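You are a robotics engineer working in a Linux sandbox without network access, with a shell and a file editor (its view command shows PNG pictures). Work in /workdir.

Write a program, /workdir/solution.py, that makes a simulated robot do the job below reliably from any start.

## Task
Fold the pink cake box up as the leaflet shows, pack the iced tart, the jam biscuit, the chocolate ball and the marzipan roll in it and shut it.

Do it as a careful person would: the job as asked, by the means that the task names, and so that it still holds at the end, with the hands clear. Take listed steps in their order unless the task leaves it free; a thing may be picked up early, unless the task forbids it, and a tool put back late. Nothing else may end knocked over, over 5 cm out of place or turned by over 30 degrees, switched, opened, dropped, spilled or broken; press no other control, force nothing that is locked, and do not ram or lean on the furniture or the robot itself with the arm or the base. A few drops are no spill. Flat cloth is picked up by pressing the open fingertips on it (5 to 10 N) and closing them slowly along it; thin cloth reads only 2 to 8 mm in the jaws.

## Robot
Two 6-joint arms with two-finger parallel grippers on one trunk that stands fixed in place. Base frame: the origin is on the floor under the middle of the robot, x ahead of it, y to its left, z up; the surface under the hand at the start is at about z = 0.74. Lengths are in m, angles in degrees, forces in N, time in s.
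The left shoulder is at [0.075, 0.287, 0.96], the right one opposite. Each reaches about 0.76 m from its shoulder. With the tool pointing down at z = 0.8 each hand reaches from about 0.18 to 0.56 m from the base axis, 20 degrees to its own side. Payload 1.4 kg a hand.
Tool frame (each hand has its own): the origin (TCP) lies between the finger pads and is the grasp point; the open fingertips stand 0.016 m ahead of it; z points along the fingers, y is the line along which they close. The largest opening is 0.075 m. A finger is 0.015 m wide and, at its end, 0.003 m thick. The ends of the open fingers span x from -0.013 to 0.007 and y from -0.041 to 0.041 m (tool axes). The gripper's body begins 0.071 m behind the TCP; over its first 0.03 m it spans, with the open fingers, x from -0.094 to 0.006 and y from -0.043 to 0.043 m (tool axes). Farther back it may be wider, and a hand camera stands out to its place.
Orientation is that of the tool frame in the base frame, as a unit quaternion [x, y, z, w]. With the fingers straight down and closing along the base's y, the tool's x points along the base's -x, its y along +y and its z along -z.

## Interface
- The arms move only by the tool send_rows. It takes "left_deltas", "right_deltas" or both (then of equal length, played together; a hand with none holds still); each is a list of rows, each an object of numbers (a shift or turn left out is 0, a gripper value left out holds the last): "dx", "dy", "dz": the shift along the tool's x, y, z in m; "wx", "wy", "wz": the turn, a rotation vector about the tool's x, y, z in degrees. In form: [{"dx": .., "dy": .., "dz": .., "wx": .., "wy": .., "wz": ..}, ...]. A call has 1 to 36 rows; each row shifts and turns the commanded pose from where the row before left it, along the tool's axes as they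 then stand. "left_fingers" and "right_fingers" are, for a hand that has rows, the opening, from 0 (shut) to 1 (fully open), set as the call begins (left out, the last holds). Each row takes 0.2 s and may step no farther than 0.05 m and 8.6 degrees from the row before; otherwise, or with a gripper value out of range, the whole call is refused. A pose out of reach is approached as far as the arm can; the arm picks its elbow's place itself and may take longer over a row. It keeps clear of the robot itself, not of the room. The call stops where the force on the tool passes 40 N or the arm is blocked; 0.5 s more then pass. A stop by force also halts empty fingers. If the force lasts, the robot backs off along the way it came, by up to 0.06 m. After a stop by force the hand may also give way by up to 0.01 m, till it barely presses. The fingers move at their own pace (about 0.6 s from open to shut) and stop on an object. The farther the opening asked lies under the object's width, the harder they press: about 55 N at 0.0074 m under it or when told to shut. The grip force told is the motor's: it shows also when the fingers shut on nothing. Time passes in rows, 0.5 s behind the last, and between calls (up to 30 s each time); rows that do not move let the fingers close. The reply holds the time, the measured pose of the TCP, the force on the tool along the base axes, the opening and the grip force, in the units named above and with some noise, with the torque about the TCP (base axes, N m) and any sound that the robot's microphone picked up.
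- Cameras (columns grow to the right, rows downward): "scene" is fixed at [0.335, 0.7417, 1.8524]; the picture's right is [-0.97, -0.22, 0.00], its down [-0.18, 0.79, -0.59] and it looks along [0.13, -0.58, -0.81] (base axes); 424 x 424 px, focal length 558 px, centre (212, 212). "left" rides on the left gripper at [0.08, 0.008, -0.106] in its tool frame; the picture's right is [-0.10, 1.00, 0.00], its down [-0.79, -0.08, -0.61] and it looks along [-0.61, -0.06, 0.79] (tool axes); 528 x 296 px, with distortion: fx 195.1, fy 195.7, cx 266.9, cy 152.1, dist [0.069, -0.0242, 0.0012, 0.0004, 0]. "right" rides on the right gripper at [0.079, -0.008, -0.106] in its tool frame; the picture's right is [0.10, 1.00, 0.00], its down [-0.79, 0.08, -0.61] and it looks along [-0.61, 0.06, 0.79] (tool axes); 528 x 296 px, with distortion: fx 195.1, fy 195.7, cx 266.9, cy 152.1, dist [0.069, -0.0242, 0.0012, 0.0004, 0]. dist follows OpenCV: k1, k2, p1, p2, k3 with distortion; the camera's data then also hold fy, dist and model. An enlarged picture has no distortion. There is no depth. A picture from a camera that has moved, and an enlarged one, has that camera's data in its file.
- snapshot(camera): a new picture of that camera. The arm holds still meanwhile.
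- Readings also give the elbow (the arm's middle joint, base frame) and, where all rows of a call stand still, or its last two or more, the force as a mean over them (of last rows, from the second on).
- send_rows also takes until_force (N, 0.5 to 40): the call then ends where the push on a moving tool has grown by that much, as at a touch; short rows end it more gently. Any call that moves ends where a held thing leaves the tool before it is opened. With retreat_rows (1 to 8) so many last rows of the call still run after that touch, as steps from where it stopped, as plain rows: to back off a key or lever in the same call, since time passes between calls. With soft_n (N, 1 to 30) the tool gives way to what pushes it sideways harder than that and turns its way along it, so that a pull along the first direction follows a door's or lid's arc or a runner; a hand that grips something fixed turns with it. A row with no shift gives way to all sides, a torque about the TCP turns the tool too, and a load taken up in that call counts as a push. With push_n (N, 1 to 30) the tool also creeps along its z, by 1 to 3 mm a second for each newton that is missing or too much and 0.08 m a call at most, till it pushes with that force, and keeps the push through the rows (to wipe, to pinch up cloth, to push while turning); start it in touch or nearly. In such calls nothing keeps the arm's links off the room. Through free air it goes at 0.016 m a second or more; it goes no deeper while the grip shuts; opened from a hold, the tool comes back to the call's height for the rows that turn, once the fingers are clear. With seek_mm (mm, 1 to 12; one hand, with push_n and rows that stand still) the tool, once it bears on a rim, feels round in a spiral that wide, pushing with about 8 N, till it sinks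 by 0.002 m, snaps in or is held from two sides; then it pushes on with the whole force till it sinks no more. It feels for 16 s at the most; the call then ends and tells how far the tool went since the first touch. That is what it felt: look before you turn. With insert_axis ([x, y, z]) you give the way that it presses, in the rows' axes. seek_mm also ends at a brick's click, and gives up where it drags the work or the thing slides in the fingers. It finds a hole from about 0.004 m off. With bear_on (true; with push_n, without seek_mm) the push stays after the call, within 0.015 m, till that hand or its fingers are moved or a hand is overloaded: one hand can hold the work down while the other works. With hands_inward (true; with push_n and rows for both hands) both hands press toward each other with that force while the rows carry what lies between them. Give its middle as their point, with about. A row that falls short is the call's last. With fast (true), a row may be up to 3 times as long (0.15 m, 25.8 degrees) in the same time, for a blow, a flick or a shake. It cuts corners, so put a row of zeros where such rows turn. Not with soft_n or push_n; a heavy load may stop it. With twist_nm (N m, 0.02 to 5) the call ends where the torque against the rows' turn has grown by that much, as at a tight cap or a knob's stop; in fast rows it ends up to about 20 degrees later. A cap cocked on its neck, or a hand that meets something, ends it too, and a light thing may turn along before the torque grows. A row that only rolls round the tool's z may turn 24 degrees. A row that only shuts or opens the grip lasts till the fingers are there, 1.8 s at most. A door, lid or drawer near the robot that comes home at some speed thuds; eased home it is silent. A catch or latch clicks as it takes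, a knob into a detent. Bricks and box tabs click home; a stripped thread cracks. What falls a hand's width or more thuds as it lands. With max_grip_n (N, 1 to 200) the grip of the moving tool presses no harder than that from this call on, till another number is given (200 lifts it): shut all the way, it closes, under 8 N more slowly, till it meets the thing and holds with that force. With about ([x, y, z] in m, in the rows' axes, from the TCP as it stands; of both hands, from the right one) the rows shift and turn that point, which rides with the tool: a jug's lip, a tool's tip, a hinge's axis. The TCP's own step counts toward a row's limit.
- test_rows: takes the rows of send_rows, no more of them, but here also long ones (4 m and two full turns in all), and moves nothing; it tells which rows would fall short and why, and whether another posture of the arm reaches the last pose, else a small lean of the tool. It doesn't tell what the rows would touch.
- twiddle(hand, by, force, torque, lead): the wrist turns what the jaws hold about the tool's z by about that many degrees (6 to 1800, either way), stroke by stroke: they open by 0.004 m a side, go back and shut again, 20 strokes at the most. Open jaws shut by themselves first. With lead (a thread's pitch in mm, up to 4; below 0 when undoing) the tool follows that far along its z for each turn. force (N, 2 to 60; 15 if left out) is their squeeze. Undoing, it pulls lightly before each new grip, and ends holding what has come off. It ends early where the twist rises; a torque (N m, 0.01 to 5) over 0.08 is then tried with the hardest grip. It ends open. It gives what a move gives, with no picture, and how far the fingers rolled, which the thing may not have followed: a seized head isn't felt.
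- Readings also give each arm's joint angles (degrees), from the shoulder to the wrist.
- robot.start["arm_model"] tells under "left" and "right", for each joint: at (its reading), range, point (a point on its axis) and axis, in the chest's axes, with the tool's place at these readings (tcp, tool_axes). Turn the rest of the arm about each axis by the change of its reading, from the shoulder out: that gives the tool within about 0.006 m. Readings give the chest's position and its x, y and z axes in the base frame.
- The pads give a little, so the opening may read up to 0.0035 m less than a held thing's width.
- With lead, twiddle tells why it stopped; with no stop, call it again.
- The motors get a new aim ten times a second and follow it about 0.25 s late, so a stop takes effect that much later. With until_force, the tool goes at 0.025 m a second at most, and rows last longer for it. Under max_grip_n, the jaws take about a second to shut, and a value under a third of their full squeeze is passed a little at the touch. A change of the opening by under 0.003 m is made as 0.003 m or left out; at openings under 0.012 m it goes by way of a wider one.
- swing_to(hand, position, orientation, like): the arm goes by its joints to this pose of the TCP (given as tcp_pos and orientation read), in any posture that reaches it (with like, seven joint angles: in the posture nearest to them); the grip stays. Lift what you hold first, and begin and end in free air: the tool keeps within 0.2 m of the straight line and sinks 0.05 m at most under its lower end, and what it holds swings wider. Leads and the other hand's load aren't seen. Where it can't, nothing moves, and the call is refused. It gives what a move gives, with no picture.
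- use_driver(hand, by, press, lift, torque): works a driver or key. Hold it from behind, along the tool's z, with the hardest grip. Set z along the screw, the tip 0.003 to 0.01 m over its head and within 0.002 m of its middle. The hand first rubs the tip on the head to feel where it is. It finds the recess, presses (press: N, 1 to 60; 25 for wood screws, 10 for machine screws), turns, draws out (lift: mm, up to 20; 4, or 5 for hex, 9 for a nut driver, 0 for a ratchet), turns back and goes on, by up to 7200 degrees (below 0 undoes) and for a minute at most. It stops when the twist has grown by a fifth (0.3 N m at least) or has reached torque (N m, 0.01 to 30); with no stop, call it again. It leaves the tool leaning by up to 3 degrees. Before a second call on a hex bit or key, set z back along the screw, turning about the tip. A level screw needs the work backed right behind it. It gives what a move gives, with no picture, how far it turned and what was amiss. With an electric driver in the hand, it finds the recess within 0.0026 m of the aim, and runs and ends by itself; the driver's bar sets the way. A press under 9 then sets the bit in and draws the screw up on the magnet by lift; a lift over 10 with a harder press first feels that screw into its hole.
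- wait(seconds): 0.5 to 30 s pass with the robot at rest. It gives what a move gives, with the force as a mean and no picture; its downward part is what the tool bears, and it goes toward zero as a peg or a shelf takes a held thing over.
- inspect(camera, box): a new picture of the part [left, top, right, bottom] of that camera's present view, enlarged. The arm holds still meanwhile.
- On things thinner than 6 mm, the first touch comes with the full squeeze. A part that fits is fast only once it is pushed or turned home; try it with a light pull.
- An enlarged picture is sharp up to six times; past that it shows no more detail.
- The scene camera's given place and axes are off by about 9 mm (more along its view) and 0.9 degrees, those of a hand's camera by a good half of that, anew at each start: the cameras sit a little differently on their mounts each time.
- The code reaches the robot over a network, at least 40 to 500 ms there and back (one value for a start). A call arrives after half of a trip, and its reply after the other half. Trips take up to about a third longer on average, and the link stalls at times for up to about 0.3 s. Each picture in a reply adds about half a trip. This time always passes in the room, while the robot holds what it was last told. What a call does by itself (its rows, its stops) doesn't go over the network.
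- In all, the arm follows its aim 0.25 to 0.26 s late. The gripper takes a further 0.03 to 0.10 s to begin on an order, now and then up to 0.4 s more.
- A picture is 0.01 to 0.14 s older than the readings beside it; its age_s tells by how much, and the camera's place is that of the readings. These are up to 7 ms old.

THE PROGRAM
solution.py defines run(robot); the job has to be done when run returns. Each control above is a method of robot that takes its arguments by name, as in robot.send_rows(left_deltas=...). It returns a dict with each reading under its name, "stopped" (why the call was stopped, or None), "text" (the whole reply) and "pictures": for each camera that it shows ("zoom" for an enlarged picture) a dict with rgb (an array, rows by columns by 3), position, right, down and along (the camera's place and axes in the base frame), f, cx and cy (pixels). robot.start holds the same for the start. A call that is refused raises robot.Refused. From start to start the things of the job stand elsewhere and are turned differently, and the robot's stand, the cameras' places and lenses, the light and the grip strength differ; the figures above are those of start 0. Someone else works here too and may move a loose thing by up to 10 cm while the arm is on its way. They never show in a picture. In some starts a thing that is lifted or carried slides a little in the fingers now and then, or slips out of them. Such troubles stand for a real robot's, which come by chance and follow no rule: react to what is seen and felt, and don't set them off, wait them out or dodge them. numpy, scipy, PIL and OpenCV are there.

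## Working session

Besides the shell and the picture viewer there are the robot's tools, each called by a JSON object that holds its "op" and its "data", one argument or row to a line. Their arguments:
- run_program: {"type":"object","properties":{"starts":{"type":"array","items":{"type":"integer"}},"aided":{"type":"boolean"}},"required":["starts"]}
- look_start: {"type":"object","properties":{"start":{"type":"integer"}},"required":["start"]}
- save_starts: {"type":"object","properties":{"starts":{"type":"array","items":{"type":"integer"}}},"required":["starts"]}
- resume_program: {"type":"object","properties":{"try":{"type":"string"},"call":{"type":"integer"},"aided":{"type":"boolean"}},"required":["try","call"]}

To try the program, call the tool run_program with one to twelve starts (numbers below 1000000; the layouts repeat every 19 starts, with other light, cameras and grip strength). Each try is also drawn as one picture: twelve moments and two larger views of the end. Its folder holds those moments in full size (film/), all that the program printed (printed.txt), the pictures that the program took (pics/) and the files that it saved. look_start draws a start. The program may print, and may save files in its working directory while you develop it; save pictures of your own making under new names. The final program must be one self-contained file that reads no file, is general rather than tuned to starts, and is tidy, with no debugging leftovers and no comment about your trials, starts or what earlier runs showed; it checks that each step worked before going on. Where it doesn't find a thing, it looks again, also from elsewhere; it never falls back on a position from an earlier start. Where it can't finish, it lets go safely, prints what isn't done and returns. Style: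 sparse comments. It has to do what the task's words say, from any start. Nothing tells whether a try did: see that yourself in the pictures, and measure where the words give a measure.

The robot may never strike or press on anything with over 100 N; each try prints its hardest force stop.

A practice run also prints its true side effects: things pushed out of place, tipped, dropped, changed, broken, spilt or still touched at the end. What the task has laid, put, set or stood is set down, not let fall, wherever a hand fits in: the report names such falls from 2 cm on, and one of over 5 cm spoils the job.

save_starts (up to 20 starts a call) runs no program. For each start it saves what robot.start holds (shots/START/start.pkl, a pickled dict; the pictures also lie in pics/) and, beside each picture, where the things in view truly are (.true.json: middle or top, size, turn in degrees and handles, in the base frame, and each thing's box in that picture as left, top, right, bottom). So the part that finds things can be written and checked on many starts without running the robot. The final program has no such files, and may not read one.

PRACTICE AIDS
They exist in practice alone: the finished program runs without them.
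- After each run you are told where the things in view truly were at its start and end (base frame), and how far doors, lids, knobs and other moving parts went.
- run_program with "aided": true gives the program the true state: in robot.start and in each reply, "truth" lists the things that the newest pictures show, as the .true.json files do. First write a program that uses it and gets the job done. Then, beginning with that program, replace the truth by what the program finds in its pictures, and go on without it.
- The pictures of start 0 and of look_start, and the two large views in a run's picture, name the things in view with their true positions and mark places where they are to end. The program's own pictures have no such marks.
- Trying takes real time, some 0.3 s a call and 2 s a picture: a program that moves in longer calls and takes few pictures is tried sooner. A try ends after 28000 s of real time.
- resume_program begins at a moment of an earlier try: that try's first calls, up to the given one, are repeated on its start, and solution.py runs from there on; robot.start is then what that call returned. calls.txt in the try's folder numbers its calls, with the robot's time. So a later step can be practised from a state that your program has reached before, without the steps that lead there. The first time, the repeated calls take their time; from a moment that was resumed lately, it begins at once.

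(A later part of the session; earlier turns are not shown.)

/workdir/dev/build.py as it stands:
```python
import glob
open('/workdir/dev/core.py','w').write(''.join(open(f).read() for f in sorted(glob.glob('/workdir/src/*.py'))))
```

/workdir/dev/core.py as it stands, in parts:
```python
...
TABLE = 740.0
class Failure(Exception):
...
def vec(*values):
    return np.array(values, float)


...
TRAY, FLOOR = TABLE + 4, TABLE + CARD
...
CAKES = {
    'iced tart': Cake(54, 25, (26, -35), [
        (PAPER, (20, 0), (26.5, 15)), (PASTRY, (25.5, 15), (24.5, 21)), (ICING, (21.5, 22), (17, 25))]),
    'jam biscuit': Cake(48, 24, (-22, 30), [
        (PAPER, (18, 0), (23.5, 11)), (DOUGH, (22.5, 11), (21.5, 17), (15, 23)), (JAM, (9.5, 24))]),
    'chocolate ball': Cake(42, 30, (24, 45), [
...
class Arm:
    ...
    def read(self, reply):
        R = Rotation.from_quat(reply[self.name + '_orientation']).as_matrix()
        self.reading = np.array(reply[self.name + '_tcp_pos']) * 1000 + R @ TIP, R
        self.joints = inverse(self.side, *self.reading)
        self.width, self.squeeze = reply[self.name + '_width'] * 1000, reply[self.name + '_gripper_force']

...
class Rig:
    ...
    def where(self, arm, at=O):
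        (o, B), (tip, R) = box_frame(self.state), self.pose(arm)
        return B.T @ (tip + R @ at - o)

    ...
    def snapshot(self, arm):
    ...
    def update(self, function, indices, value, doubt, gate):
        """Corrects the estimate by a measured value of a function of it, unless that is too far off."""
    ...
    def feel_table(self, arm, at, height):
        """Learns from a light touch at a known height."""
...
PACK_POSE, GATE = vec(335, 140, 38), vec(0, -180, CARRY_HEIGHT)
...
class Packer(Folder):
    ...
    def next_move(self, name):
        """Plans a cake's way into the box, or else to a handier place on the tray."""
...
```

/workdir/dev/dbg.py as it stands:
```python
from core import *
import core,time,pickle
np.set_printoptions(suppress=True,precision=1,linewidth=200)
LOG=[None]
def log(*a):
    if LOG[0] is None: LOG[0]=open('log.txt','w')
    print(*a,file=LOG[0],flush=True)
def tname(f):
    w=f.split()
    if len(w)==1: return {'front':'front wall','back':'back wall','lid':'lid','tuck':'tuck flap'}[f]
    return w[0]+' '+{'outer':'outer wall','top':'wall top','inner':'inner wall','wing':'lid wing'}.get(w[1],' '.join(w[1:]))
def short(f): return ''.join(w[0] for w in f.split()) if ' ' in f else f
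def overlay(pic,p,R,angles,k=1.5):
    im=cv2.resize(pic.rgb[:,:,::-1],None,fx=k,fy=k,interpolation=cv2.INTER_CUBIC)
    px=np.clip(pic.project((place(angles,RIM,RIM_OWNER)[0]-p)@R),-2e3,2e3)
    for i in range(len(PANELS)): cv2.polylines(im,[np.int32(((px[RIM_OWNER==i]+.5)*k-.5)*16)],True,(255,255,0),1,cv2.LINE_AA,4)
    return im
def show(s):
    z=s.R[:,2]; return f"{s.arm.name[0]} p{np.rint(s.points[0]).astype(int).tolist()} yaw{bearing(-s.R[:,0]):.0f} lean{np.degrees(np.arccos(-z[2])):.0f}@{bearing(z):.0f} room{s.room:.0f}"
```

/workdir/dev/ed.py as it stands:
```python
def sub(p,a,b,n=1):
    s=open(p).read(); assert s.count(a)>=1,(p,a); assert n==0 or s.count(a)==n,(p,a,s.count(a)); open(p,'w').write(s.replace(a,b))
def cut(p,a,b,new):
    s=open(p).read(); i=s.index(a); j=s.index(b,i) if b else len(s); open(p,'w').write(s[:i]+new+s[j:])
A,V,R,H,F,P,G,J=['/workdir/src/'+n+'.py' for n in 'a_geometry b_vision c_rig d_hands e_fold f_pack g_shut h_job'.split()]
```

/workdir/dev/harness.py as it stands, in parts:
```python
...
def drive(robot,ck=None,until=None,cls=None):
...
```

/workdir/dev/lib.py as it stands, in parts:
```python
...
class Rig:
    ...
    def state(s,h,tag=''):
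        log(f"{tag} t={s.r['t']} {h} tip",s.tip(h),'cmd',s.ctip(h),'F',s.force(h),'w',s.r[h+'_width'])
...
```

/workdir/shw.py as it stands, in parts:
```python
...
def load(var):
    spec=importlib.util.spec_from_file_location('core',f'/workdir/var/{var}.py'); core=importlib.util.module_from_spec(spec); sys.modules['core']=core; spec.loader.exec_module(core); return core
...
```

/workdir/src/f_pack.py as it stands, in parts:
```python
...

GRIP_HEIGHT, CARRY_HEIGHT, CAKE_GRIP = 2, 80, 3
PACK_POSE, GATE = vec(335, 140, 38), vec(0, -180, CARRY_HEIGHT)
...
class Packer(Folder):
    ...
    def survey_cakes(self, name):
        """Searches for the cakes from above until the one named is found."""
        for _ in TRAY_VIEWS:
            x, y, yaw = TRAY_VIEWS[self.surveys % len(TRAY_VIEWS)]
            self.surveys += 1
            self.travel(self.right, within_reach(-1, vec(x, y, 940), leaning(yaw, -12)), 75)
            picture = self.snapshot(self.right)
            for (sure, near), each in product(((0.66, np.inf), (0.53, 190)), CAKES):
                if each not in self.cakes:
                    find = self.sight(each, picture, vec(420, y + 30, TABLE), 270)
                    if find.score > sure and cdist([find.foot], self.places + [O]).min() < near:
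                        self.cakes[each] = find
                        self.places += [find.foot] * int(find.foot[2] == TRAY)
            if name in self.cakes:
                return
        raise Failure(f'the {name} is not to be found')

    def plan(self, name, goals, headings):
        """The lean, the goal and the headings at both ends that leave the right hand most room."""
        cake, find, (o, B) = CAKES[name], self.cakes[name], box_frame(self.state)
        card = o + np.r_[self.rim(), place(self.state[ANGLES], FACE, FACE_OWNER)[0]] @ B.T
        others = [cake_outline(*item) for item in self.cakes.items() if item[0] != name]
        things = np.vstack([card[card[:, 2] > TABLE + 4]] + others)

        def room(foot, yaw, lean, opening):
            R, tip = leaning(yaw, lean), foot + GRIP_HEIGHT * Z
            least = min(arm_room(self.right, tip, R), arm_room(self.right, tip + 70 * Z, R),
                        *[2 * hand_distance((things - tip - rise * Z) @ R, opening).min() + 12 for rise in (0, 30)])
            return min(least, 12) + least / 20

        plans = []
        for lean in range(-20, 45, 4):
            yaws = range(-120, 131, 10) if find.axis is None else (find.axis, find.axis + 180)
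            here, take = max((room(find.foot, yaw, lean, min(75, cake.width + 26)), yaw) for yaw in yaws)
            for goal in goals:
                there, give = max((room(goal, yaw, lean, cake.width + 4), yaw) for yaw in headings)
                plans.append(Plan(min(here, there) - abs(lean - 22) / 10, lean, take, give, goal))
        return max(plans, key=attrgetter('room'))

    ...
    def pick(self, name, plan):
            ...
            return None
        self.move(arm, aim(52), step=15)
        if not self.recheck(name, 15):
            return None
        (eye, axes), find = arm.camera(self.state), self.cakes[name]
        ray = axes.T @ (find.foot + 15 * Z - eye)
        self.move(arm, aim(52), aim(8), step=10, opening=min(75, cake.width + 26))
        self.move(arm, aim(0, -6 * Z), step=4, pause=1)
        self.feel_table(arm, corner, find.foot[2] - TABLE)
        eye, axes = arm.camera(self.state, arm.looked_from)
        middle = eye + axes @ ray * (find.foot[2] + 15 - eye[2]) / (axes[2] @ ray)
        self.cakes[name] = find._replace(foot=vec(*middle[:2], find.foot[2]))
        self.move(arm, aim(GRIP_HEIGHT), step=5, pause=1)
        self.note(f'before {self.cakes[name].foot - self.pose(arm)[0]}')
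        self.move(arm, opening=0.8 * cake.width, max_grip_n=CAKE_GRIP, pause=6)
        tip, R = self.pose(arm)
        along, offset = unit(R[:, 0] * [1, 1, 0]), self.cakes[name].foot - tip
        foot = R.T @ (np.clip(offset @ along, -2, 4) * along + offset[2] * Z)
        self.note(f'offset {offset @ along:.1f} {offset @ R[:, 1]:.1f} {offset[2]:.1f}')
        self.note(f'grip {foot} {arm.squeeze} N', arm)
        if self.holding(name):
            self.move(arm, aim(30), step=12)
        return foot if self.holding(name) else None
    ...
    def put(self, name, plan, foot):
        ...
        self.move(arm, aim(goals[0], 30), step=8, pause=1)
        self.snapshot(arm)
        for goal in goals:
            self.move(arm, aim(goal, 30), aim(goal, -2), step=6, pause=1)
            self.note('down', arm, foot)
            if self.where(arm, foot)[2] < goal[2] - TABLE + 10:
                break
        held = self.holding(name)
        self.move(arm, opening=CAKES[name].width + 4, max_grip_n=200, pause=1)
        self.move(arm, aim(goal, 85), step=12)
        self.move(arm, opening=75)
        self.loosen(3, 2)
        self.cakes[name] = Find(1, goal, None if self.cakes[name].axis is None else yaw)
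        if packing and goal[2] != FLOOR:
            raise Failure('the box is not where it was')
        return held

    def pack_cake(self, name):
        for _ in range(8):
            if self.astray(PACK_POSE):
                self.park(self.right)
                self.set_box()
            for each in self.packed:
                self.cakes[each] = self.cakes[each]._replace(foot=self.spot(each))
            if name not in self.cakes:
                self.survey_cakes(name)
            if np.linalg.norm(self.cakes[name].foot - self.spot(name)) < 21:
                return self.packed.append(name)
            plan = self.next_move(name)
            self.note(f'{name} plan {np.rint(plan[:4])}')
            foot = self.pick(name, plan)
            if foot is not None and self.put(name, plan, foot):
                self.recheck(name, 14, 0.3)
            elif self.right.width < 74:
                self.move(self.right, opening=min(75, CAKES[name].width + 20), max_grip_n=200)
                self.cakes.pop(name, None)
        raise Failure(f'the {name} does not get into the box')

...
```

```bash
cd /workdir && python3 - <<'E'
import glob
r='runs/120_start70537'
calls=[l.split() for l in open(r+'/calls.txt')]
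sn=[c for c in calls if c[3]=='snapshot']
p=sorted(glob.glob(r+'/pics/*.png'))[3:]
print(len(sn),len(p))
print(' '.join(f"{c[0]}={q.split('/')[-1][:5]}" for c,q in zip(sn,p) if int(c[0])>305))
print(' | '.join(f'{c[0]} {c[1]} {c[3][:4]}' for c in calls[318:345]))
E
printf 'def run(robot):\n    pass\n' > solution.py
```

```text
100 100
308=352_r 310=354_r 313=357_r 318=362_r 320=364_r 322=366_r 324=368_r 326=370_r 333=378_r 335=380_r 338=383_r 343=388_r 345=390_r 347=392_r 355=401_r 360=406_r 362=408_r 364=410_r 371=418_r 373=420_r 376=423_r 381=428_r 383=430_r 385=432_r 392=439_r 394=441_r 397=445_r 402=450_r 405=453_l 407=455_l 412=460_r 423=472_r 439=488_r 442=492_r 452=502_l 462=512_l 464=514_l 473=524_l 476=527_l 490=541_l
319 613.1 send | 320 613.2 snap | 321 616.7 send | 322 616.7 snap | 323 622.3 send | 324 622.4 snap | 325 623.5 send | 326 623.6 snap | 327 625.5 send | 328 627.5 send | 329 629.2 send | 330 633.2 send | 331 634.4 send | 332 636.8 send | 333 636.8 snap | 334 639.3 send | 335 639.4 snap | 336 640.5 send | 337 642.3 send | 338 642.4 snap | 339 644.6 send | 340 645.8 send | 341 648.1 send | 342 649.1 send | 343 649.2 snap | 344 654.5 send | 345 654.6 snap
```

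{"op": "resume_program", "data": {
  "try": "120_start70537",
  "call": 308,
  "aided": true
}}

```text
start 70537: the program ran to its end; ended at 597 s after 0 calls; force stops 0; side effects: cakebox tart is still touched; picture: runs/121_start70537/film.png
truly, at the start (base frame, m): pink cake box middle [0.344, 0.248, 0.741], turned -80.0 degrees; iced tart middle [0.216, -0.127, 0.756], turned 2.0 degrees; pink cake box inside top [0.348, 0.248, 0.742], turned -80.0 degrees; jam biscuit middle [0.312, -0.123, 0.756], turned 2.0 degrees; chocolate ball middle [0.221, -0.247, 0.759], turned 2.0 degrees; marzipan roll middle [0.317, -0.243, 0.756], turned 8.0 degrees; cake sheet middle [0.266, -0.185, 0.744], turned 2.0 degrees; pink cake box right front ear middle [0.281, 0.121, 0.741], turned to -0.0 degrees (shut 90.0, open 0.0); pink cake box right outer wall middle [0.363, 0.132, 0.741], turned to -0.0 degrees (shut 90.0, open 0.0); pink cake box right wall top middle [0.368, 0.104, 0.741], turned to 0.0 degrees (shut 90.0, open 0.0); pink cake box right inner wall middle [0.373, 0.077, 0.741], turned to 0.0 degrees (shut 90.0, open 0.0); pink cake box front wall middle [0.261, 0.234, 0.741], turned to 0.0 degrees (shut 90.0, open 0.0); pink cake box right back ear middle [0.445, 0.149, 0.741], turned to 0.0 degrees (shut 90.0, open 0.0); pink cake box back wall middle [0.427, 0.262, 0.741], turned to -0.0 degrees (shut 90.0, open 0.0); pink cake box right lid wing middle [0.529, 0.176, 0.741], turned to 0.0 degrees (shut 90.0, open 0.0); pink cake box left front ear middle [0.243, 0.346, 0.741], turned to -0.0 degrees (shut 90.0, open 0.0)
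truly, at the end (base frame, m): pink cake box middle [0.344, 0.142, 0.741], turned -52.0 degrees; iced tart middle [0.455, 0.001, 0.841], turned -109.0 degrees; pink cake box inside top [0.347, 0.144, 0.742], turned -52.0 degrees; jam biscuit middle [0.341, -0.124, 0.756], turned -9.0 degrees; chocolate ball middle [0.221, -0.247, 0.759], turned 2.0 degrees; marzipan roll middle [0.317, -0.243, 0.756], turned 8.0 degrees; pink cake box right wall top middle [0.399, 0.072, 0.793], turned to 89.3 degrees (shut 90.0, open 0.0); pink cake box right outer wall middle [0.401, 0.071, 0.767], turned to 89.5 degrees (shut 90.0, open 0.0); pink cake box right inner wall middle [0.398, 0.074, 0.768], turned to 91.1 degrees (shut 90.0, open 0.0); pink cake box right front ear middle [0.373, 0.052, 0.766], turned to 89.5 degrees (shut 90.0, open 0.0); pink cake box right lid wing middle [0.486, 0.125, 0.835], turned to 0.3 degrees (shut 90.0, open 0.0); pink cake box right back ear middle [0.425, 0.093, 0.765], turned to 89.5 degrees (shut 90.0, open 0.0); pink cake box front wall middle [0.298, 0.105, 0.767], turned to 89.2 degrees (shut 90.0, open 0.0); pink cake box lid middle [0.421, 0.203, 0.834], turned to -45.7 degrees (shut 90.0, open 0.0); pink cake box back wall middle [0.39, 0.178, 0.767], turned to 90.6 degrees (shut 90.0, open 0.0); pink cake box left lid wing middle [0.358, 0.283, 0.837], turned to 6.8 degrees (shut 90.0, open 0.0)
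truly, parts that move: pink cake box right front ear turns from 90 (shut) to 0 (open) degrees: -0 at the start, -9.9 to 149.6 on the way, 89.5 at the end; pink cake box right outer wall turns from 90 (shut) to 0 (open) degrees: -0 at the start, -0 to 90.4 on the way, 89.5 at the end; pink cake box right wall top turns from 90 (shut) to 0 (open) degrees: 0 at the start, -0.3 to 100.5 on the way, 89.3 at the end; pink cake box right inner wall turns from 90 (shut) to 0 (open) degrees: 0 at the start, -0.2 to 113 on the way, 91.1 at the end; pink cake box front wall turns from 90 (shut) to 0 (open) degrees: 0 at the start, 0 to 145.6 on the way, 89.2 at the end; pink cake box right back ear turns from 90 (shut) to 0 (open) degrees: 0 at the start, -3.4 to 147.7 on the way, 89.5 at the end; pink cake box back wall turns from 90 (shut) to 0 (open) degrees: -0 at the start, -0.2 to 139.1 on the way, 90.6 at the end; pink cake box right lid wing turns from 90 (shut) to 0 (open) degrees: 0 at the start, 0 to 0.4 on the way, 0.3 at the end
```

```bash
cd /workdir && sed -n '296,310p' runs/120_start70537/calls.txt | tr '\n' '|'
```

```text
296 570.2 s send_rows|297 570.3 s snapshot|298 582.0 s send_rows|299 582.1 s snapshot|300 583.2 s send_rows|301 583.3 s snapshot|302 585.2 s send_rows|303 586.0 s send_rows|304 586.8 s send_rows|305 590.3 s send_rows|306 591.3 s send_rows|307 596.4 s send_rows|308 596.5 s snapshot|309 598.4 s send_rows|310 598.4 s snapshot|
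```

```bash
cd /workdir && cat > solution.py <<'E'
def run(robot):
    print([(t['name'], t['centre'], t['tilt']) for t in robot.start.get('truth', []) if 'cake' not in t['name']])
E
```

```text
(no output)
```

{"op": "resume_program", "data": {
  "try": "120_start70537",
  "call": 318
}}

```text
start 70537: the program ran to its end; ended at 610 s after 0 calls; force stops 0; side effects: cakebox tart broken; picture: runs/122_start70537/film.png
truly, at the start (base frame, m): pink cake box middle [0.344, 0.248, 0.741], turned -80.0 degrees; iced tart middle [0.216, -0.127, 0.756], turned 2.0 degrees; pink cake box inside top [0.348, 0.248, 0.742], turned -80.0 degrees; jam biscuit middle [0.312, -0.123, 0.756], turned 2.0 degrees; chocolate ball middle [0.221, -0.247, 0.759], turned 2.0 degrees; marzipan roll middle [0.317, -0.243, 0.756], turned 8.0 degrees; cake sheet middle [0.266, -0.185, 0.744], turned 2.0 degrees; pink cake box right front ear middle [0.281, 0.121, 0.741], turned to -0.0 degrees (shut 90.0, open 0.0); pink cake box right outer wall middle [0.363, 0.132, 0.741], turned to -0.0 degrees (shut 90.0, open 0.0); pink cake box right wall top middle [0.368, 0.104, 0.741], turned to 0.0 degrees (shut 90.0, open 0.0); pink cake box right inner wall middle [0.373, 0.077, 0.741], turned to 0.0 degrees (shut 90.0, open 0.0); pink cake box front wall middle [0.261, 0.234, 0.741], turned to 0.0 degrees (shut 90.0, open 0.0); pink cake box right back ear middle [0.445, 0.149, 0.741], turned to 0.0 degrees (shut 90.0, open 0.0); pink cake box back wall middle [0.427, 0.262, 0.741], turned to -0.0 degrees (shut 90.0, open 0.0); pink cake box right lid wing middle [0.529, 0.176, 0.741], turned to 0.0 degrees (shut 90.0, open 0.0); pink cake box left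 front ear middle [0.243, 0.346, 0.741], turned to -0.0 degrees (shut 90.0, open 0.0)
truly, at the end (base frame, m): pink cake box middle [0.347, 0.144, 0.741], turned -50.0 degrees; iced tart middle [0.395, 0.135, 0.754], turned -107.0 degrees; pink cake box inside top [0.35, 0.146, 0.742], turned -50.0 degrees; pink cake box right wall top middle [0.404, 0.076, 0.793], turned to 89.3 degrees (shut 90.0, open 0.0); pink cake box lid middle [0.422, 0.207, 0.834], turned to -45.5 degrees (shut 90.0, open 0.0); pink cake box back wall middle [0.391, 0.181, 0.767], turned to 90.6 degrees (shut 90.0, open 0.0); pink cake box right inner wall middle [0.402, 0.078, 0.768], turned to 91.1 degrees (shut 90.0, open 0.0); pink cake box right lid wing middle [0.489, 0.13, 0.835], turned to 0.3 degrees (shut 90.0, open 0.0); pink cake box right outer wall middle [0.405, 0.074, 0.767], turned to 89.5 degrees (shut 90.0, open 0.0); pink cake box right front ear middle [0.379, 0.054, 0.766], turned to 89.5 degrees (shut 90.0, open 0.0); pink cake box front wall middle [0.302, 0.106, 0.767], turned to 89.3 degrees (shut 90.0, open 0.0); pink cake box left wall top middle [0.289, 0.211, 0.793], turned to 90.2 degrees (shut 90.0, open 0.0); pink cake box tuck flap middle [0.465, 0.244, 0.89], turned to 0.3 degrees (shut 90.0, open 0.0); pink cake box left inner wall middle [0.291, 0.21, 0.767], turned to 90.3 degrees (shut 90.0, open 0.0); pink cake box left outer wall middle [0.288, 0.213, 0.767], turned to 89.5 degrees (shut 90.0, open 0.0); pink cake box left lid wing middle [0.356, 0.285, 0.837], turned to 6.8 degrees (shut 90.0, open 0.0)
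truly, parts that move: pink cake box right front ear turns from 90 (shut) to 0 (open) degrees: -0 at the start, -0 to 89.5 on the way, 89.5 at the end; pink cake box right outer wall turns from 90 (shut) to 0 (open) degrees: -0 at the start, -0 to 89.5 on the way, 89.5 at the end; pink cake box right wall top turns from 90 (shut) to 0 (open) degrees: 0 at the start, 0 to 89.3 on the way, 89.3 at the end; pink cake box right inner wall turns from 90 (shut) to 0 (open) degrees: 0 at the start, 0 to 91.1 on the way, 91.1 at the end; pink cake box front wall turns from 90 (shut) to 0 (open) degrees: 0 at the start, 0 to 89.3 on the way, 89.3 at the end; pink cake box right back ear turns from 90 (shut) to 0 (open) degrees: 0 at the start, 0 to 0 on the way, 0 at the end; pink cake box back wall turns from 90 (shut) to 0 (open) degrees: -0 at the start, -0 to 90.6 on the way, 90.6 at the end; pink cake box right lid wing turns from 90 (shut) to 0 (open) degrees: 0 at the start, 0 to 0.3 on the way, 0.3 at the end
[]
```

```bash
cd /workdir && sed -n '309,318p' runs/120_start70537/calls.txt | tr '\n' '|'; cat > solution.py <<'E'
def run(robot):
    s = robot.start
    print({k: v for k, v in s.items() if k.startswith('right') and 'joint' not in k}, s['stopped'])
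    r = robot.snapshot(camera='right')
    print([(t['name'], t['centre'], t['tilt']) for t in r.get('truth', []) if 'cake' not in t['name']])
    robot.inspect(camera='scene', box=[150, 200, 300, 350])
E
```

```text
309 598.4 s send_rows|310 598.4 s snapshot|311 599.7 s send_rows|312 601.5 s send_rows|313 601.6 s snapshot|314 605.2 s send_rows|315 606.4 s send_rows|316 608.5 s send_rows|317 609.5 s send_rows|318 609.6 s snapshot|
```

{"op": "resume_program", "data": {
  "try": "120_start70537",
  "call": 314,
  "aided": true
}}

```text
start 70537: the program ran to its end; ended at 605 s after 2 calls; force stops 0; side effects: cakebox tart broken; cakebox tart is still touched; picture: runs/123_start70537/film.png
truly, at the start (base frame, m): pink cake box middle [0.344, 0.248, 0.741], turned -80.0 degrees; iced tart middle [0.216, -0.127, 0.756], turned 2.0 degrees; pink cake box inside top [0.348, 0.248, 0.742], turned -80.0 degrees; jam biscuit middle [0.312, -0.123, 0.756], turned 2.0 degrees; chocolate ball middle [0.221, -0.247, 0.759], turned 2.0 degrees; marzipan roll middle [0.317, -0.243, 0.756], turned 8.0 degrees; cake sheet middle [0.266, -0.185, 0.744], turned 2.0 degrees; pink cake box right front ear middle [0.281, 0.121, 0.741], turned to -0.0 degrees (shut 90.0, open 0.0); pink cake box right outer wall middle [0.363, 0.132, 0.741], turned to -0.0 degrees (shut 90.0, open 0.0); pink cake box right wall top middle [0.368, 0.104, 0.741], turned to 0.0 degrees (shut 90.0, open 0.0); pink cake box right inner wall middle [0.373, 0.077, 0.741], turned to 0.0 degrees (shut 90.0, open 0.0); pink cake box front wall middle [0.261, 0.234, 0.741], turned to 0.0 degrees (shut 90.0, open 0.0); pink cake box right back ear middle [0.445, 0.149, 0.741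], turned to 0.0 degrees (shut 90.0, open 0.0); pink cake box back wall middle [0.427, 0.262, 0.741], turned to -0.0 degrees (shut 90.0, open 0.0); pink cake box right lid wing middle [0.529, 0.176, 0.741], turned to 0.0 degrees (shut 90.0, open 0.0); pink cake box left front ear middle [0.243, 0.346, 0.741], turned to -0.0 degrees (shut 90.0, open 0.0)
truly, at the end (base frame, m): pink cake box middle [0.347, 0.144, 0.741], turned -50.0 degrees; iced tart middle [0.395, 0.135, 0.754], turned -107.0 degrees; pink cake box inside top [0.35, 0.146, 0.742], turned -50.0 degrees; pink cake box back wall middle [0.391, 0.181, 0.767], turned to 90.6 degrees (shut 90.0, open 0.0); pink cake box right inner wall middle [0.402, 0.078, 0.767], turned to 91.1 degrees (shut 90.0, open 0.0); pink cake box right outer wall middle [0.405, 0.074, 0.767], turned to 89.5 degrees (shut 90.0, open 0.0); pink cake box right wall top middle [0.404, 0.076, 0.793], turned to 89.3 degrees (shut 90.0, open 0.0); pink cake box right front ear middle [0.379, 0.054, 0.766], turned to 89.5 degrees (shut 90.0, open 0.0); pink cake box front wall middle [0.302, 0.106, 0.767], turned to 89.2 degrees (shut 90.0, open 0.0); pink cake box lid middle [0.422, 0.207, 0.834], turned to -45.5 degrees (shut 90.0, open 0.0); pink cake box right lid wing middle [0.489, 0.13, 0.835], turned to 0.3 degrees (shut 90.0, open 0.0); pink cake box left wall top middle [0.289, 0.211, 0.793], turned to 90.2 degrees (shut 90.0, open 0.0); pink cake box left outer wall middle [0.288, 0.213, 0.767], turned to 89.5 degrees (shut 90.0, open 0.0); pink cake box left lid wing middle [0.356, 0.285, 0.837], turned to 6.8 degrees (shut 90.0, open 0.0); pink cake box tuck flap middle [0.465, 0.244, 0.89], turned to 0.3 degrees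 (shut 90.0, open 0.0); cake sheet middle [0.267, -0.185, 0.744], turned 2.0 degrees
truly, parts that move: pink cake box right front ear turns from 90 (shut) to 0 (open) degrees: -0 at the start, -0 to 89.5 on the way, 89.5 at the end; pink cake box right outer wall turns from 90 (shut) to 0 (open) degrees: -0 at the start, -0 to 89.5 on the way, 89.5 at the end; pink cake box right wall top turns from 90 (shut) to 0 (open) degrees: 0 at the start, 0 to 89.3 on the way, 89.3 at the end; pink cake box right inner wall turns from 90 (shut) to 0 (open) degrees: 0 at the start, 0 to 91.1 on the way, 91.1 at the end; pink cake box front wall turns from 90 (shut) to 0 (open) degrees: 0 at the start, 0 to 89.2 on the way, 89.2 at the end; pink cake box right back ear turns from 90 (shut) to 0 (open) degrees: 0 at the start, 0 to 0 on the way, 0 at the end; pink cake box back wall turns from 90 (shut) to 0 (open) degrees: -0 at the start, -0 to 90.6 on the way, 90.6 at the end; pink cake box right lid wing turns from 90 (shut) to 0 (open) degrees: 0 at the start, 0 to 0.3 on the way, 0.3 at the end
{'right_tcp_pos': [0.385, 0.1384, 0.7845], 'right_orientation': [-0.086, 0.919, 0.111, 0.367], 'right_ft_force': [-0.8, 0.4, 0.0], 'right_wrist_torque': [-0.07, 0.0, -0.03], 'right_width': 0.0432, 'right_gripper_force': 2.5, 'right_elbow': [0.1739, -0.116, 1.1372]} stopped in row 8 (right hand): the held thing left the tool; the commanded pose is now the measured one
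[('iced tart', [0.395, 0.135, 0.754], 0)]
```

```bash
cd /workdir && ls runs/123_start70537/pics/*.png | tail -4; python3 - <<'E'
import cv2,glob,numpy as np
P=sorted(glob.glob('runs/123_start70537/pics/*.png'))
a=cv2.imread(glob.glob('runs/120_start70537/pics/357_right.png')[0]); b=cv2.imread([p for p in P if 'right' in p][-1]); z=cv2.imread([p for p in P if 'zoom' in p][-1]); c=cv2.imread('runs/120_start70537/pics/352_right.png')
f=lambda im:cv2.resize(im[40:200,184:344],(480,480),interpolation=cv2.INTER_CUBIC)
cv2.imwrite('m.png',np.vstack([np.hstack([f(c),f(a)]),np.hstack([f(b),cv2.resize(z,(480,480))])]))
E
```

```text
runs/123_start70537/pics/362_right.png
runs/123_start70537/pics/363_zoom.png
```

View /workdir/m.png

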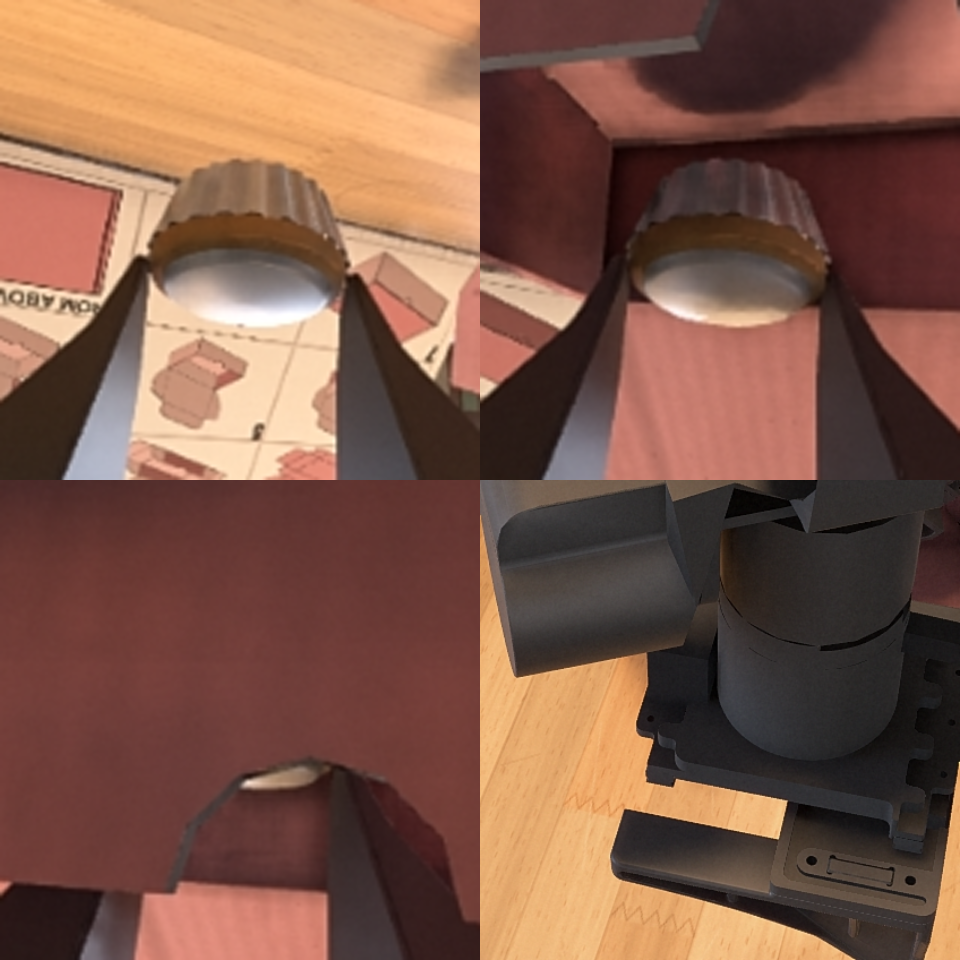

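```bash
cd /workdir && cp bak/solution_120.py solution.py; cat > planall.py <<'E'
import sys,glob,json,pickle
sys.path.insert(0,'dev')
import core
from core import *
from dbg import *
top=int(sys.argv[1])
src=open('dev/core.py').read()
import re
src=re.sub(r"for lean in range\(-20, \d+, 4\)",f"for lean in range(-20, {top}, 4)",src)
G={}; exec(src,G)
d,_,_=pickle.load(open('runs/119_start60095/ck_pack.pkl','rb'))
seen={}
for s in sorted(glob.glob('shots/*/pics/000_scene.true.json'),key=lambda p:int(p.split('/')[1])):
    n=int(s.split('/')[1])%19
    T={}
    for f in glob.glob(s.replace('000_scene','000_*')):
        j=json.load(open(f)); j=j if isinstance(j,list) else j.get('things',j.get('truth'))
        T.update({t['name']:t for t in j})
    if n not in seen and all(c in T for c in CAKES): seen[n]=T
for n,T in sorted(seen.items()):
    g=G['Closer'].__new__(G['Closer']); g.__dict__.update(d); g.state=g.state.copy(); g.state[:3]=PACK_POSE
    g.cakes={c:G['Find'](1,vec(*np.array(T[c]['centre'][:2])*1e3,TRAY),(T[c]['yaw']+90)%180 if c=='marzipan roll' else None) for c in CAKES}; g.places=[f.foot for f in g.cakes.values()]
    out=[]
    for c in CAKES:
        for k in range(3):
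            p=g.next_move(c); out.append(f"{c[:3]}{'>' if p.goal[2]!=FLOOR else ':'}{p.room:.0f}/{p.lean}")
            g.cakes[c]=G['Find'](1,p.goal,None if c!='marzipan roll' else p.give)
            if p.goal[2]==FLOOR: break
    print(n,*out,flush=True)
E
timeout 280 python3 planall.py 45 > /tmp/a45 & timeout 280 python3 planall.py 37 > /tmp/a37; wait; paste -d'\n' /tmp/a45 /tmp/a37
```

```text
0 ice:12/24 jam:13/20 cho:12/28 mar:12/20
0 ice:12/24 jam:13/20 cho:12/28 mar:12/20
1 ice:12/24 jam:13/20 cho:12/28 mar:12/20
1 ice:12/24 jam:13/20 cho:12/28 mar:12/20
2 ice:12/24 jam:13/20 cho:12/28 mar:12/20
2 ice:12/24 jam:13/20 cho:12/28 mar:12/20
3 ice:12/24 jam:13/20 cho:12/28 mar:12/20
3 ice:12/24 jam:13/20 cho:12/28 mar:12/20
4 ice:12/24 jam:13/20 cho:12/28 mar:12/20
4 ice:12/24 jam:13/20 cho:12/28 mar:12/20
5 ice:12/24 jam:13/20 cho:12/28 mar:11/24
5 ice:12/24 jam:13/20 cho:12/28 mar:11/24
6 ice:12/24 jam:13/20 cho:12/28 mar:10/0
6 ice:12/24 jam:13/20 cho:12/28 mar:10/0
7 ice:12/24 jam:13/20 cho:10/28 mar:4/-8
7 ice:12/24 jam:13/20 cho:10/28 mar:4/-8
8 ice:12/24 jam:13/20 cho:12/28 mar:12/20
8 ice:12/24 jam:13/20 cho:12/28 mar:12/20
9 ice>4/-20 ice:12/24 jam:13/20 cho>7/-20 cho:12/28 mar:12/20
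9 ice>4/-20 ice:12/24 jam:13/20 cho>7/-20 cho:12/28 mar:12/20
10 ice:12/24 jam:13/20 cho:12/28 mar:12/20
10 ice:12/24 jam:13/20 cho:12/28 mar:12/20
11 ice:12/24 jam:13/20 cho:12/28 mar:12/20
11 ice:12/24 jam:13/20 cho:12/28 mar:12/20
12 ice:12/24 jam:13/20 cho:12/28 mar:12/20
12 ice:12/24 jam:13/20 cho:12/28 mar:12/20
13 ice:12/24 jam:13/20 cho:12/28 mar:12/20
13 ice:12/24 jam:13/20 cho:12/28 mar:12/20
14 ice:12/24 jam:13/20 cho:12/28 mar:12/20
14 ice:12/24 jam:13/20 cho:12/28 mar:12/20
15 ice:12/24 jam:13/20 cho:12/28 mar:12/20
15 ice:12/24 jam:13/20 cho:12/28 mar:12/20
16 ice:12/24 jam:13/20 cho:12/28 mar:10/28
16 ice:12/24 jam:13/20 cho:12/28 mar:10/28
17 ice:12/24 jam:13/20 cho:12/28 mar:12/20
17 ice:12/24 jam:13/20 cho:12/28 mar:12/20
18 ice:12/24 jam:13/20 cho:12/28 mar:12/20
18 ice:12/24 jam:13/20 cho:12/28 mar:12/20
```

```bash
cd /workdir && for f in runs/1[01]*_*/log.txt runs/09*_*/log.txt; do awk '/ plan \[/{p=1} /ck pack/{p=0} p&&/ touch /{print int($4+100.5)-100}' $f; done | sort -n | uniq -c | tr '\n' ' '; echo;  for f in runs/1[01]*_*/log.txt runs/09*_*/log.txt; do awk '/ plan \[/{p=1} /ck pack/{p=0} p&&/ offset /{print int($6+100.5)-100}' $f; done | sort -n | uniq -c | tr '\n' ' '; echo; for f in runs/11*_*/log.txt; do grep -h " down r" $f | sed 's/.*down r \[//; s/\].*f \[/ /; s/\].*//' | awk '{print int($3+100.5)-100}'; done | sort -n | uniq -c | tr '\n' ' '; echo; for f in runs/11*_*/log.txt; do grep -h " down r" $f | sed 's/.*down r \[//; s/\].*f \[/ /; s/\].*//' | awk '{print int($6+100.5)-100}'; done | sort -n | uniq -c | tr '\n' ' '
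```

```text
      3 -10       3 -9       3 -8       3 -7      17 -6      31 -5      43 -4      41 -3      19 -2      14 -1      26 0       3 1       2 23 
      1 -27       1 -25       4 -17       1 -16       2 -13       4 -12       4 -11       8 -10       8 -9      22 -8      38 -7      48 -6      40 -5      16 -4       8 -3       3 -2 
      7 -3       9 -2       9 -1      10 0      10 1      28 2      19 3       8 4       2 5 
      8 -5      23 -4       1 -3       2 -2      49 -1      18 0       1 1 
```

```bash
cd /workdir && python3 - <<'E'
import sys
sys.path.insert(0,'dev')
from ed import *
sub(P,"GRIP_HEIGHT, CARRY_HEIGHT, CAKE_GRIP = 2, 80, 3","GRIP_HEIGHT, CARRY_HEIGHT = 2, 80\n# The cakes are soft: jaws shut to this share of a cake's width press with about 3 N.\nCAKE_GRIP = 0.84")
sub(P,'"""Searches for the cakes from above until the one named is found."""','"""Searches for all cakes from above; the one named has to be among those found."""')
sub(P,"""            if name in self.cakes:
                return
        raise Failure(f'the {name} is not to be found')
""","""            if len(self.cakes) == len(CAKES):
                break
        if name not in self.cakes:
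            raise Failure(f'the {name} is not to be found')
""")
sub(P,"range(-20, 45, 4)","range(-20, 37, 4)")
sub(P,"""        self.feel_table(arm, corner, find.foot[2] - TABLE)
""","""        if self.where(arm, corner)[2] > find.foot[2] - TABLE + 7:
            return None
        self.feel_table(arm, corner, find.foot[2] - TABLE)
""")
sub(P,"opening=0.8 * cake.width, max_grip_n=CAKE_GRIP, pause=6)","opening=CAKE_GRIP * cake.width, pause=4)")
sub(P,"opening=CAKES[name].width + 4, max_grip_n=200, pause=1)","opening=CAKES[name].width + 4, pause=1)")
sub(P,"opening=min(75, CAKES[name].width + 20), max_grip_n=200)","opening=min(75, CAKES[name].width + 20))")
E
sed -n '/def pack_cake/,$p' src/f_pack.py; grep -n "ck fold_left_side" runs/119_*/log.txt; grep -n "max_grip_n" src/g_shut.py
```

```text
    def pack_cake(self, name):
        for _ in range(8):
            if self.astray(PACK_POSE):
                self.park(self.right)
                self.set_box()
            for each in self.packed:
                self.cakes[each] = self.cakes[each]._replace(foot=self.spot(each))
            if name not in self.cakes:
                self.survey_cakes(name)
            if np.linalg.norm(self.cakes[name].foot - self.spot(name)) < 21:
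                return self.packed.append(name)
            plan = self.next_move(name)
            self.note(f'{name} plan {np.rint(plan[:4])}')
            foot = self.pick(name, plan)
            if foot is not None and self.put(name, plan, foot):
                self.recheck(name, 14, 0.3)
            elif self.right.width < 74:
                self.move(self.right, opening=min(75, CAKES[name].width + 20))
                self.cakes.pop(name, None)
        raise Failure(f'the {name} does not get into the box')

    def pack(self):
        for name in CAKES:
            if name not in self.packed:
                self.pack_cake(name)
        self.park(self.right)


runs/119_start51040/log.txt:106:== ck fold_left_side call 354 t 569.6
runs/119_start60022/log.txt:103:== ck fold_left_side call 361 t 592.5
runs/119_start60024/log.txt:110:== ck fold_left_side call 362 t 661.8
runs/119_start60036/log.txt:108:== ck fold_left_side call 376 t 711.5
runs/119_start60038/log.txt:120:== ck fold_left_side call 356 t 640.4
runs/119_start60095/log.txt:117:== ck fold_left_side call 393 t 622.3
135:        self.move(arm, opening=0, max_grip_n=200)
173:        self.go(arm, self.fork(), force=1.5 * along, opening=17, max_grip_n=200, pause=3)
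```

```bash
cd /workdir && python3 dev/build.py && cat > solution.py <<'E'
import sys; sys.path.insert(0,'/workdir/dev')
from harness import *
@guard
def run(robot): drive(robot,'/workdir/runs/119_start60036/ck_fold_left_side.pkl','pack')
E
```

```text
(no output)
```

{"op": "resume_program", "data": {
  "try": "119_start60036",
  "call": 376,
  "aided": true
}}

```text
start 60036: the program ran to its end; ended at 897 s after 106 calls; force stops 0; side effects: none; picture: runs/124_start60036/film.png
truly, at the start (base frame, m): pink cake box middle [0.35, 0.167, 0.741], turned -110.0 degrees; iced tart middle [0.341, -0.169, 0.756], turned -36.0 degrees; pink cake box inside top [0.354, 0.166, 0.742], turned -110.0 degrees; jam biscuit middle [0.419, -0.226, 0.756], turned -36.0 degrees; chocolate ball middle [0.271, -0.266, 0.759], turned -36.0 degrees; marzipan roll middle [0.348, -0.323, 0.756], turned -30.0 degrees; pink cake box right front ear middle [0.234, 0.087, 0.741], turned to -0.0 degrees (shut 90.0, open 0.0); pink cake box right outer wall middle [0.311, 0.057, 0.741], turned to -0.0 degrees (shut 90.0, open 0.0); pink cake box right wall top middle [0.302, 0.03, 0.741], turned to 0.0 degrees (shut 90.0, open 0.0); pink cake box right inner wall middle [0.292, 0.004, 0.741], turned to 0.0 degrees (shut 90.0, open 0.0); cake sheet middle [0.345, -0.246, 0.744], turned -36.0 degrees; pink cake box front wall middle [0.271, 0.195, 0.741], turned to 0.0 degrees (shut 90.0, open 0.0); pink cake box right back ear middle [0.39, 0.032, 0.741], turned to 0.0 degrees (shut 90.0, open 0.0); pink cake box back wall middle [0.43, 0.139, 0.741], turned to -0.0 degrees (shut 90.0, open 0.0); pink cake box right lid wing middle [0.477, 0.014, 0.741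], turned to 0.0 degrees (shut 90.0, open 0.0); pink cake box left front ear middle [0.311, 0.302, 0.741], turned to -0.0 degrees (shut 90.0, open 0.0)
truly, at the end (base frame, m): pink cake box middle [0.336, 0.144, 0.741], turned -50.0 degrees; iced tart middle [0.38, 0.136, 0.754], turned -86.0 degrees; pink cake box inside top [0.34, 0.147, 0.742], turned -50.0 degrees; jam biscuit middle [0.302, 0.155, 0.754], turned 53.0 degrees; chocolate ball middle [0.331, 0.199, 0.757], turned -77.0 degrees; marzipan roll middle [0.34, 0.1, 0.754], turned 40.0 degrees; pink cake box left lid wing middle [0.345, 0.285, 0.839], turned to 6.1 degrees (shut 90.0, open 0.0); cake sheet middle [0.345, -0.246, 0.744], turned -36.0 degrees; pink cake box tuck flap middle [0.452, 0.242, 0.895], turned to 0.2 degrees (shut 90.0, open 0.0); pink cake box left wall top middle [0.279, 0.212, 0.793], turned to 88.5 degrees (shut 90.0, open 0.0); pink cake box lid middle [0.411, 0.207, 0.836], turned to -42.0 degrees (shut 90.0, open 0.0); pink cake box left outer wall middle [0.278, 0.214, 0.767], turned to 89.5 degrees (shut 90.0, open 0.0); pink cake box left front ear middle [0.254, 0.191, 0.766], turned to 89.5 degrees (shut 90.0, open 0.0); pink cake box back wall middle [0.381, 0.182, 0.767], turned to 89.8 degrees (shut 90.0, open 0.0); pink cake box right lid wing middle [0.478, 0.13, 0.837], turned to 0.4 degrees (shut 90.0, open 0.0); pink cake box front wall middle [0.292, 0.106, 0.767], turned to 89.2 degrees (shut 90.0, open 0.0)
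truly, parts that move: pink cake box right front ear turns from 90 (shut) to 0 (open) degrees: -0 at the start, -8.1 to 146.7 on the way, 89.5 at the end; pink cake box right outer wall turns from 90 (shut) to 0 (open) degrees: -0 at the start, -0 to 90.3 on the way, 89.5 at the end; pink cake box right wall top turns from 90 (shut) to 0 (open) degrees: 0 at the start, 0 to 100.4 on the way, 88.6 at the end; pink cake box right inner wall turns from 90 (shut) to 0 (open) degrees: 0 at the start, 0 to 106.6 on the way, 91.6 at the end; pink cake box front wall turns from 90 (shut) to 0 (open) degrees: 0 at the start, 0 to 144.7 on the way, 89.2 at the end; pink cake box right back ear turns from 90 (shut) to 0 (open) degrees: 0 at the start, -6.3 to 150.8 on the way, 89.5 at the end; pink cake box back wall turns from 90 (shut) to 0 (open) degrees: -0 at the start, -0.1 to 140.7 on the way, 89.8 at the end; pink cake box right lid wing turns from 90 (shut) to 0 (open) degrees: 0 at the start, 0 to 0.6 on the way, 0.4 at the end
```

```bash
cd /workdir && cat runs/124_*/log.txt | grep -v "look#\|saw\|before" | cut -d'|' -f1 | cut -c1-150
```

```text
386 727s set l [-32.2  88.7 114. ] f [-0.  0.  0.] w74.6/0 
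389 734s iced tart plan [12. 28. 90. 38.] 
395 750s touch -3.7 
397 755s offset 3.9 0.9 -5.3 
398 755s grip [5.9 0.  2.9] 3.5 N r [-191.3 -239.1    9.3] f [-0.  -0.1 -0.1] w45.5/4 
408 769s down r [ 26.6 -33.6   3. ] f [ 0.5  0.1 -1.1] w45.5/3 
412 775s jam biscuit plan [ 13.  20. -40.  49.] 
418 787s touch -2.8 
  # 420 ['stopped in row 3 (right hand): the held thing left the tool; the commanded pose is now the measured one'] 'stopped in row 3 (right hand): th
420 791s offset 4.6 -2.0 -7.0 
421 791s grip [ 6.2 -0.1  5.1] 4.6 N r [-174.2 -343.1   11. ] f [ 0.2 -0.3 -2.2] w39.5/5 
431 807s down r [-21.4  31.4   1.4] f [ 0.5  0.2 -0.9] w39.5/4 
435 812s chocolate ball plan [12. 28. 90. 49.] 
441 825s touch -0.3 
  # 443 ['stopped in row 4 (right hand): the held thing left the tool; the commanded pose is now the measured one'] 'stopped in row 4 (right hand): th
443 828s offset 1.2 2.9 -6.3 
444 828s grip [4.  0.1 5.1] 3.8 N r [-319.2 -273.6   10.3] f [ 1.3  0.9 -4.5] w34.6/4 
454 845s down r [25.2 44.8  1.8] f [-0.4 -0.1 -0.1] w34.6/3 
458 851s marzipan roll plan [ 12.  20.  57. 129.] 
464 864s touch -2.6 
466 868s offset 3.6 1.4 -5.0 
467 868s grip [5.2 0.  3.5] 2.9 N r [-291.8 -363.9    9. ] f [ 0.1 -0.2 -1.2] w22.4/3 
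477 885s down r [-25.8 -35.9   0.3] f [ 0.2  0.1 -0.4] w22.4/3 
   iced  [ 28.6 -34.4  13. ] t0 jam b [-19.   30.3  13. ] t0 choco [31.5 45.3 16. ] t0 marzi [-25.2 -36.3  13. ] t0
== ck pack call 482 t 896.8
```

```bash
cd /workdir && cat > solution.py <<'E'
import numpy as np
def run(robot):
    def g(w, n=4, **k):
        r = robot.send_rows(right_deltas=[{'dx': 0.0}] * n, right_fingers=w / 75, **k)
        return r['right_width'] * 1000 - w
    for name, pre, k in (('plain52', [52], {}), ('plain30', [52, 30], {}), ('plain26', [52, 26], {}), ('lim3', [52], dict(max_grip_n=3)), ('lim3 30', [52, 30], dict(max_grip_n=3))):
        e = []
        for i in range(12):
            for p in pre: g(p, 1, max_grip_n=200)
            e.append(g(21.5 + 0.1 * i, 6, **k))
        print(name, np.round(e, 1))
E
```

```text
(no output)
```

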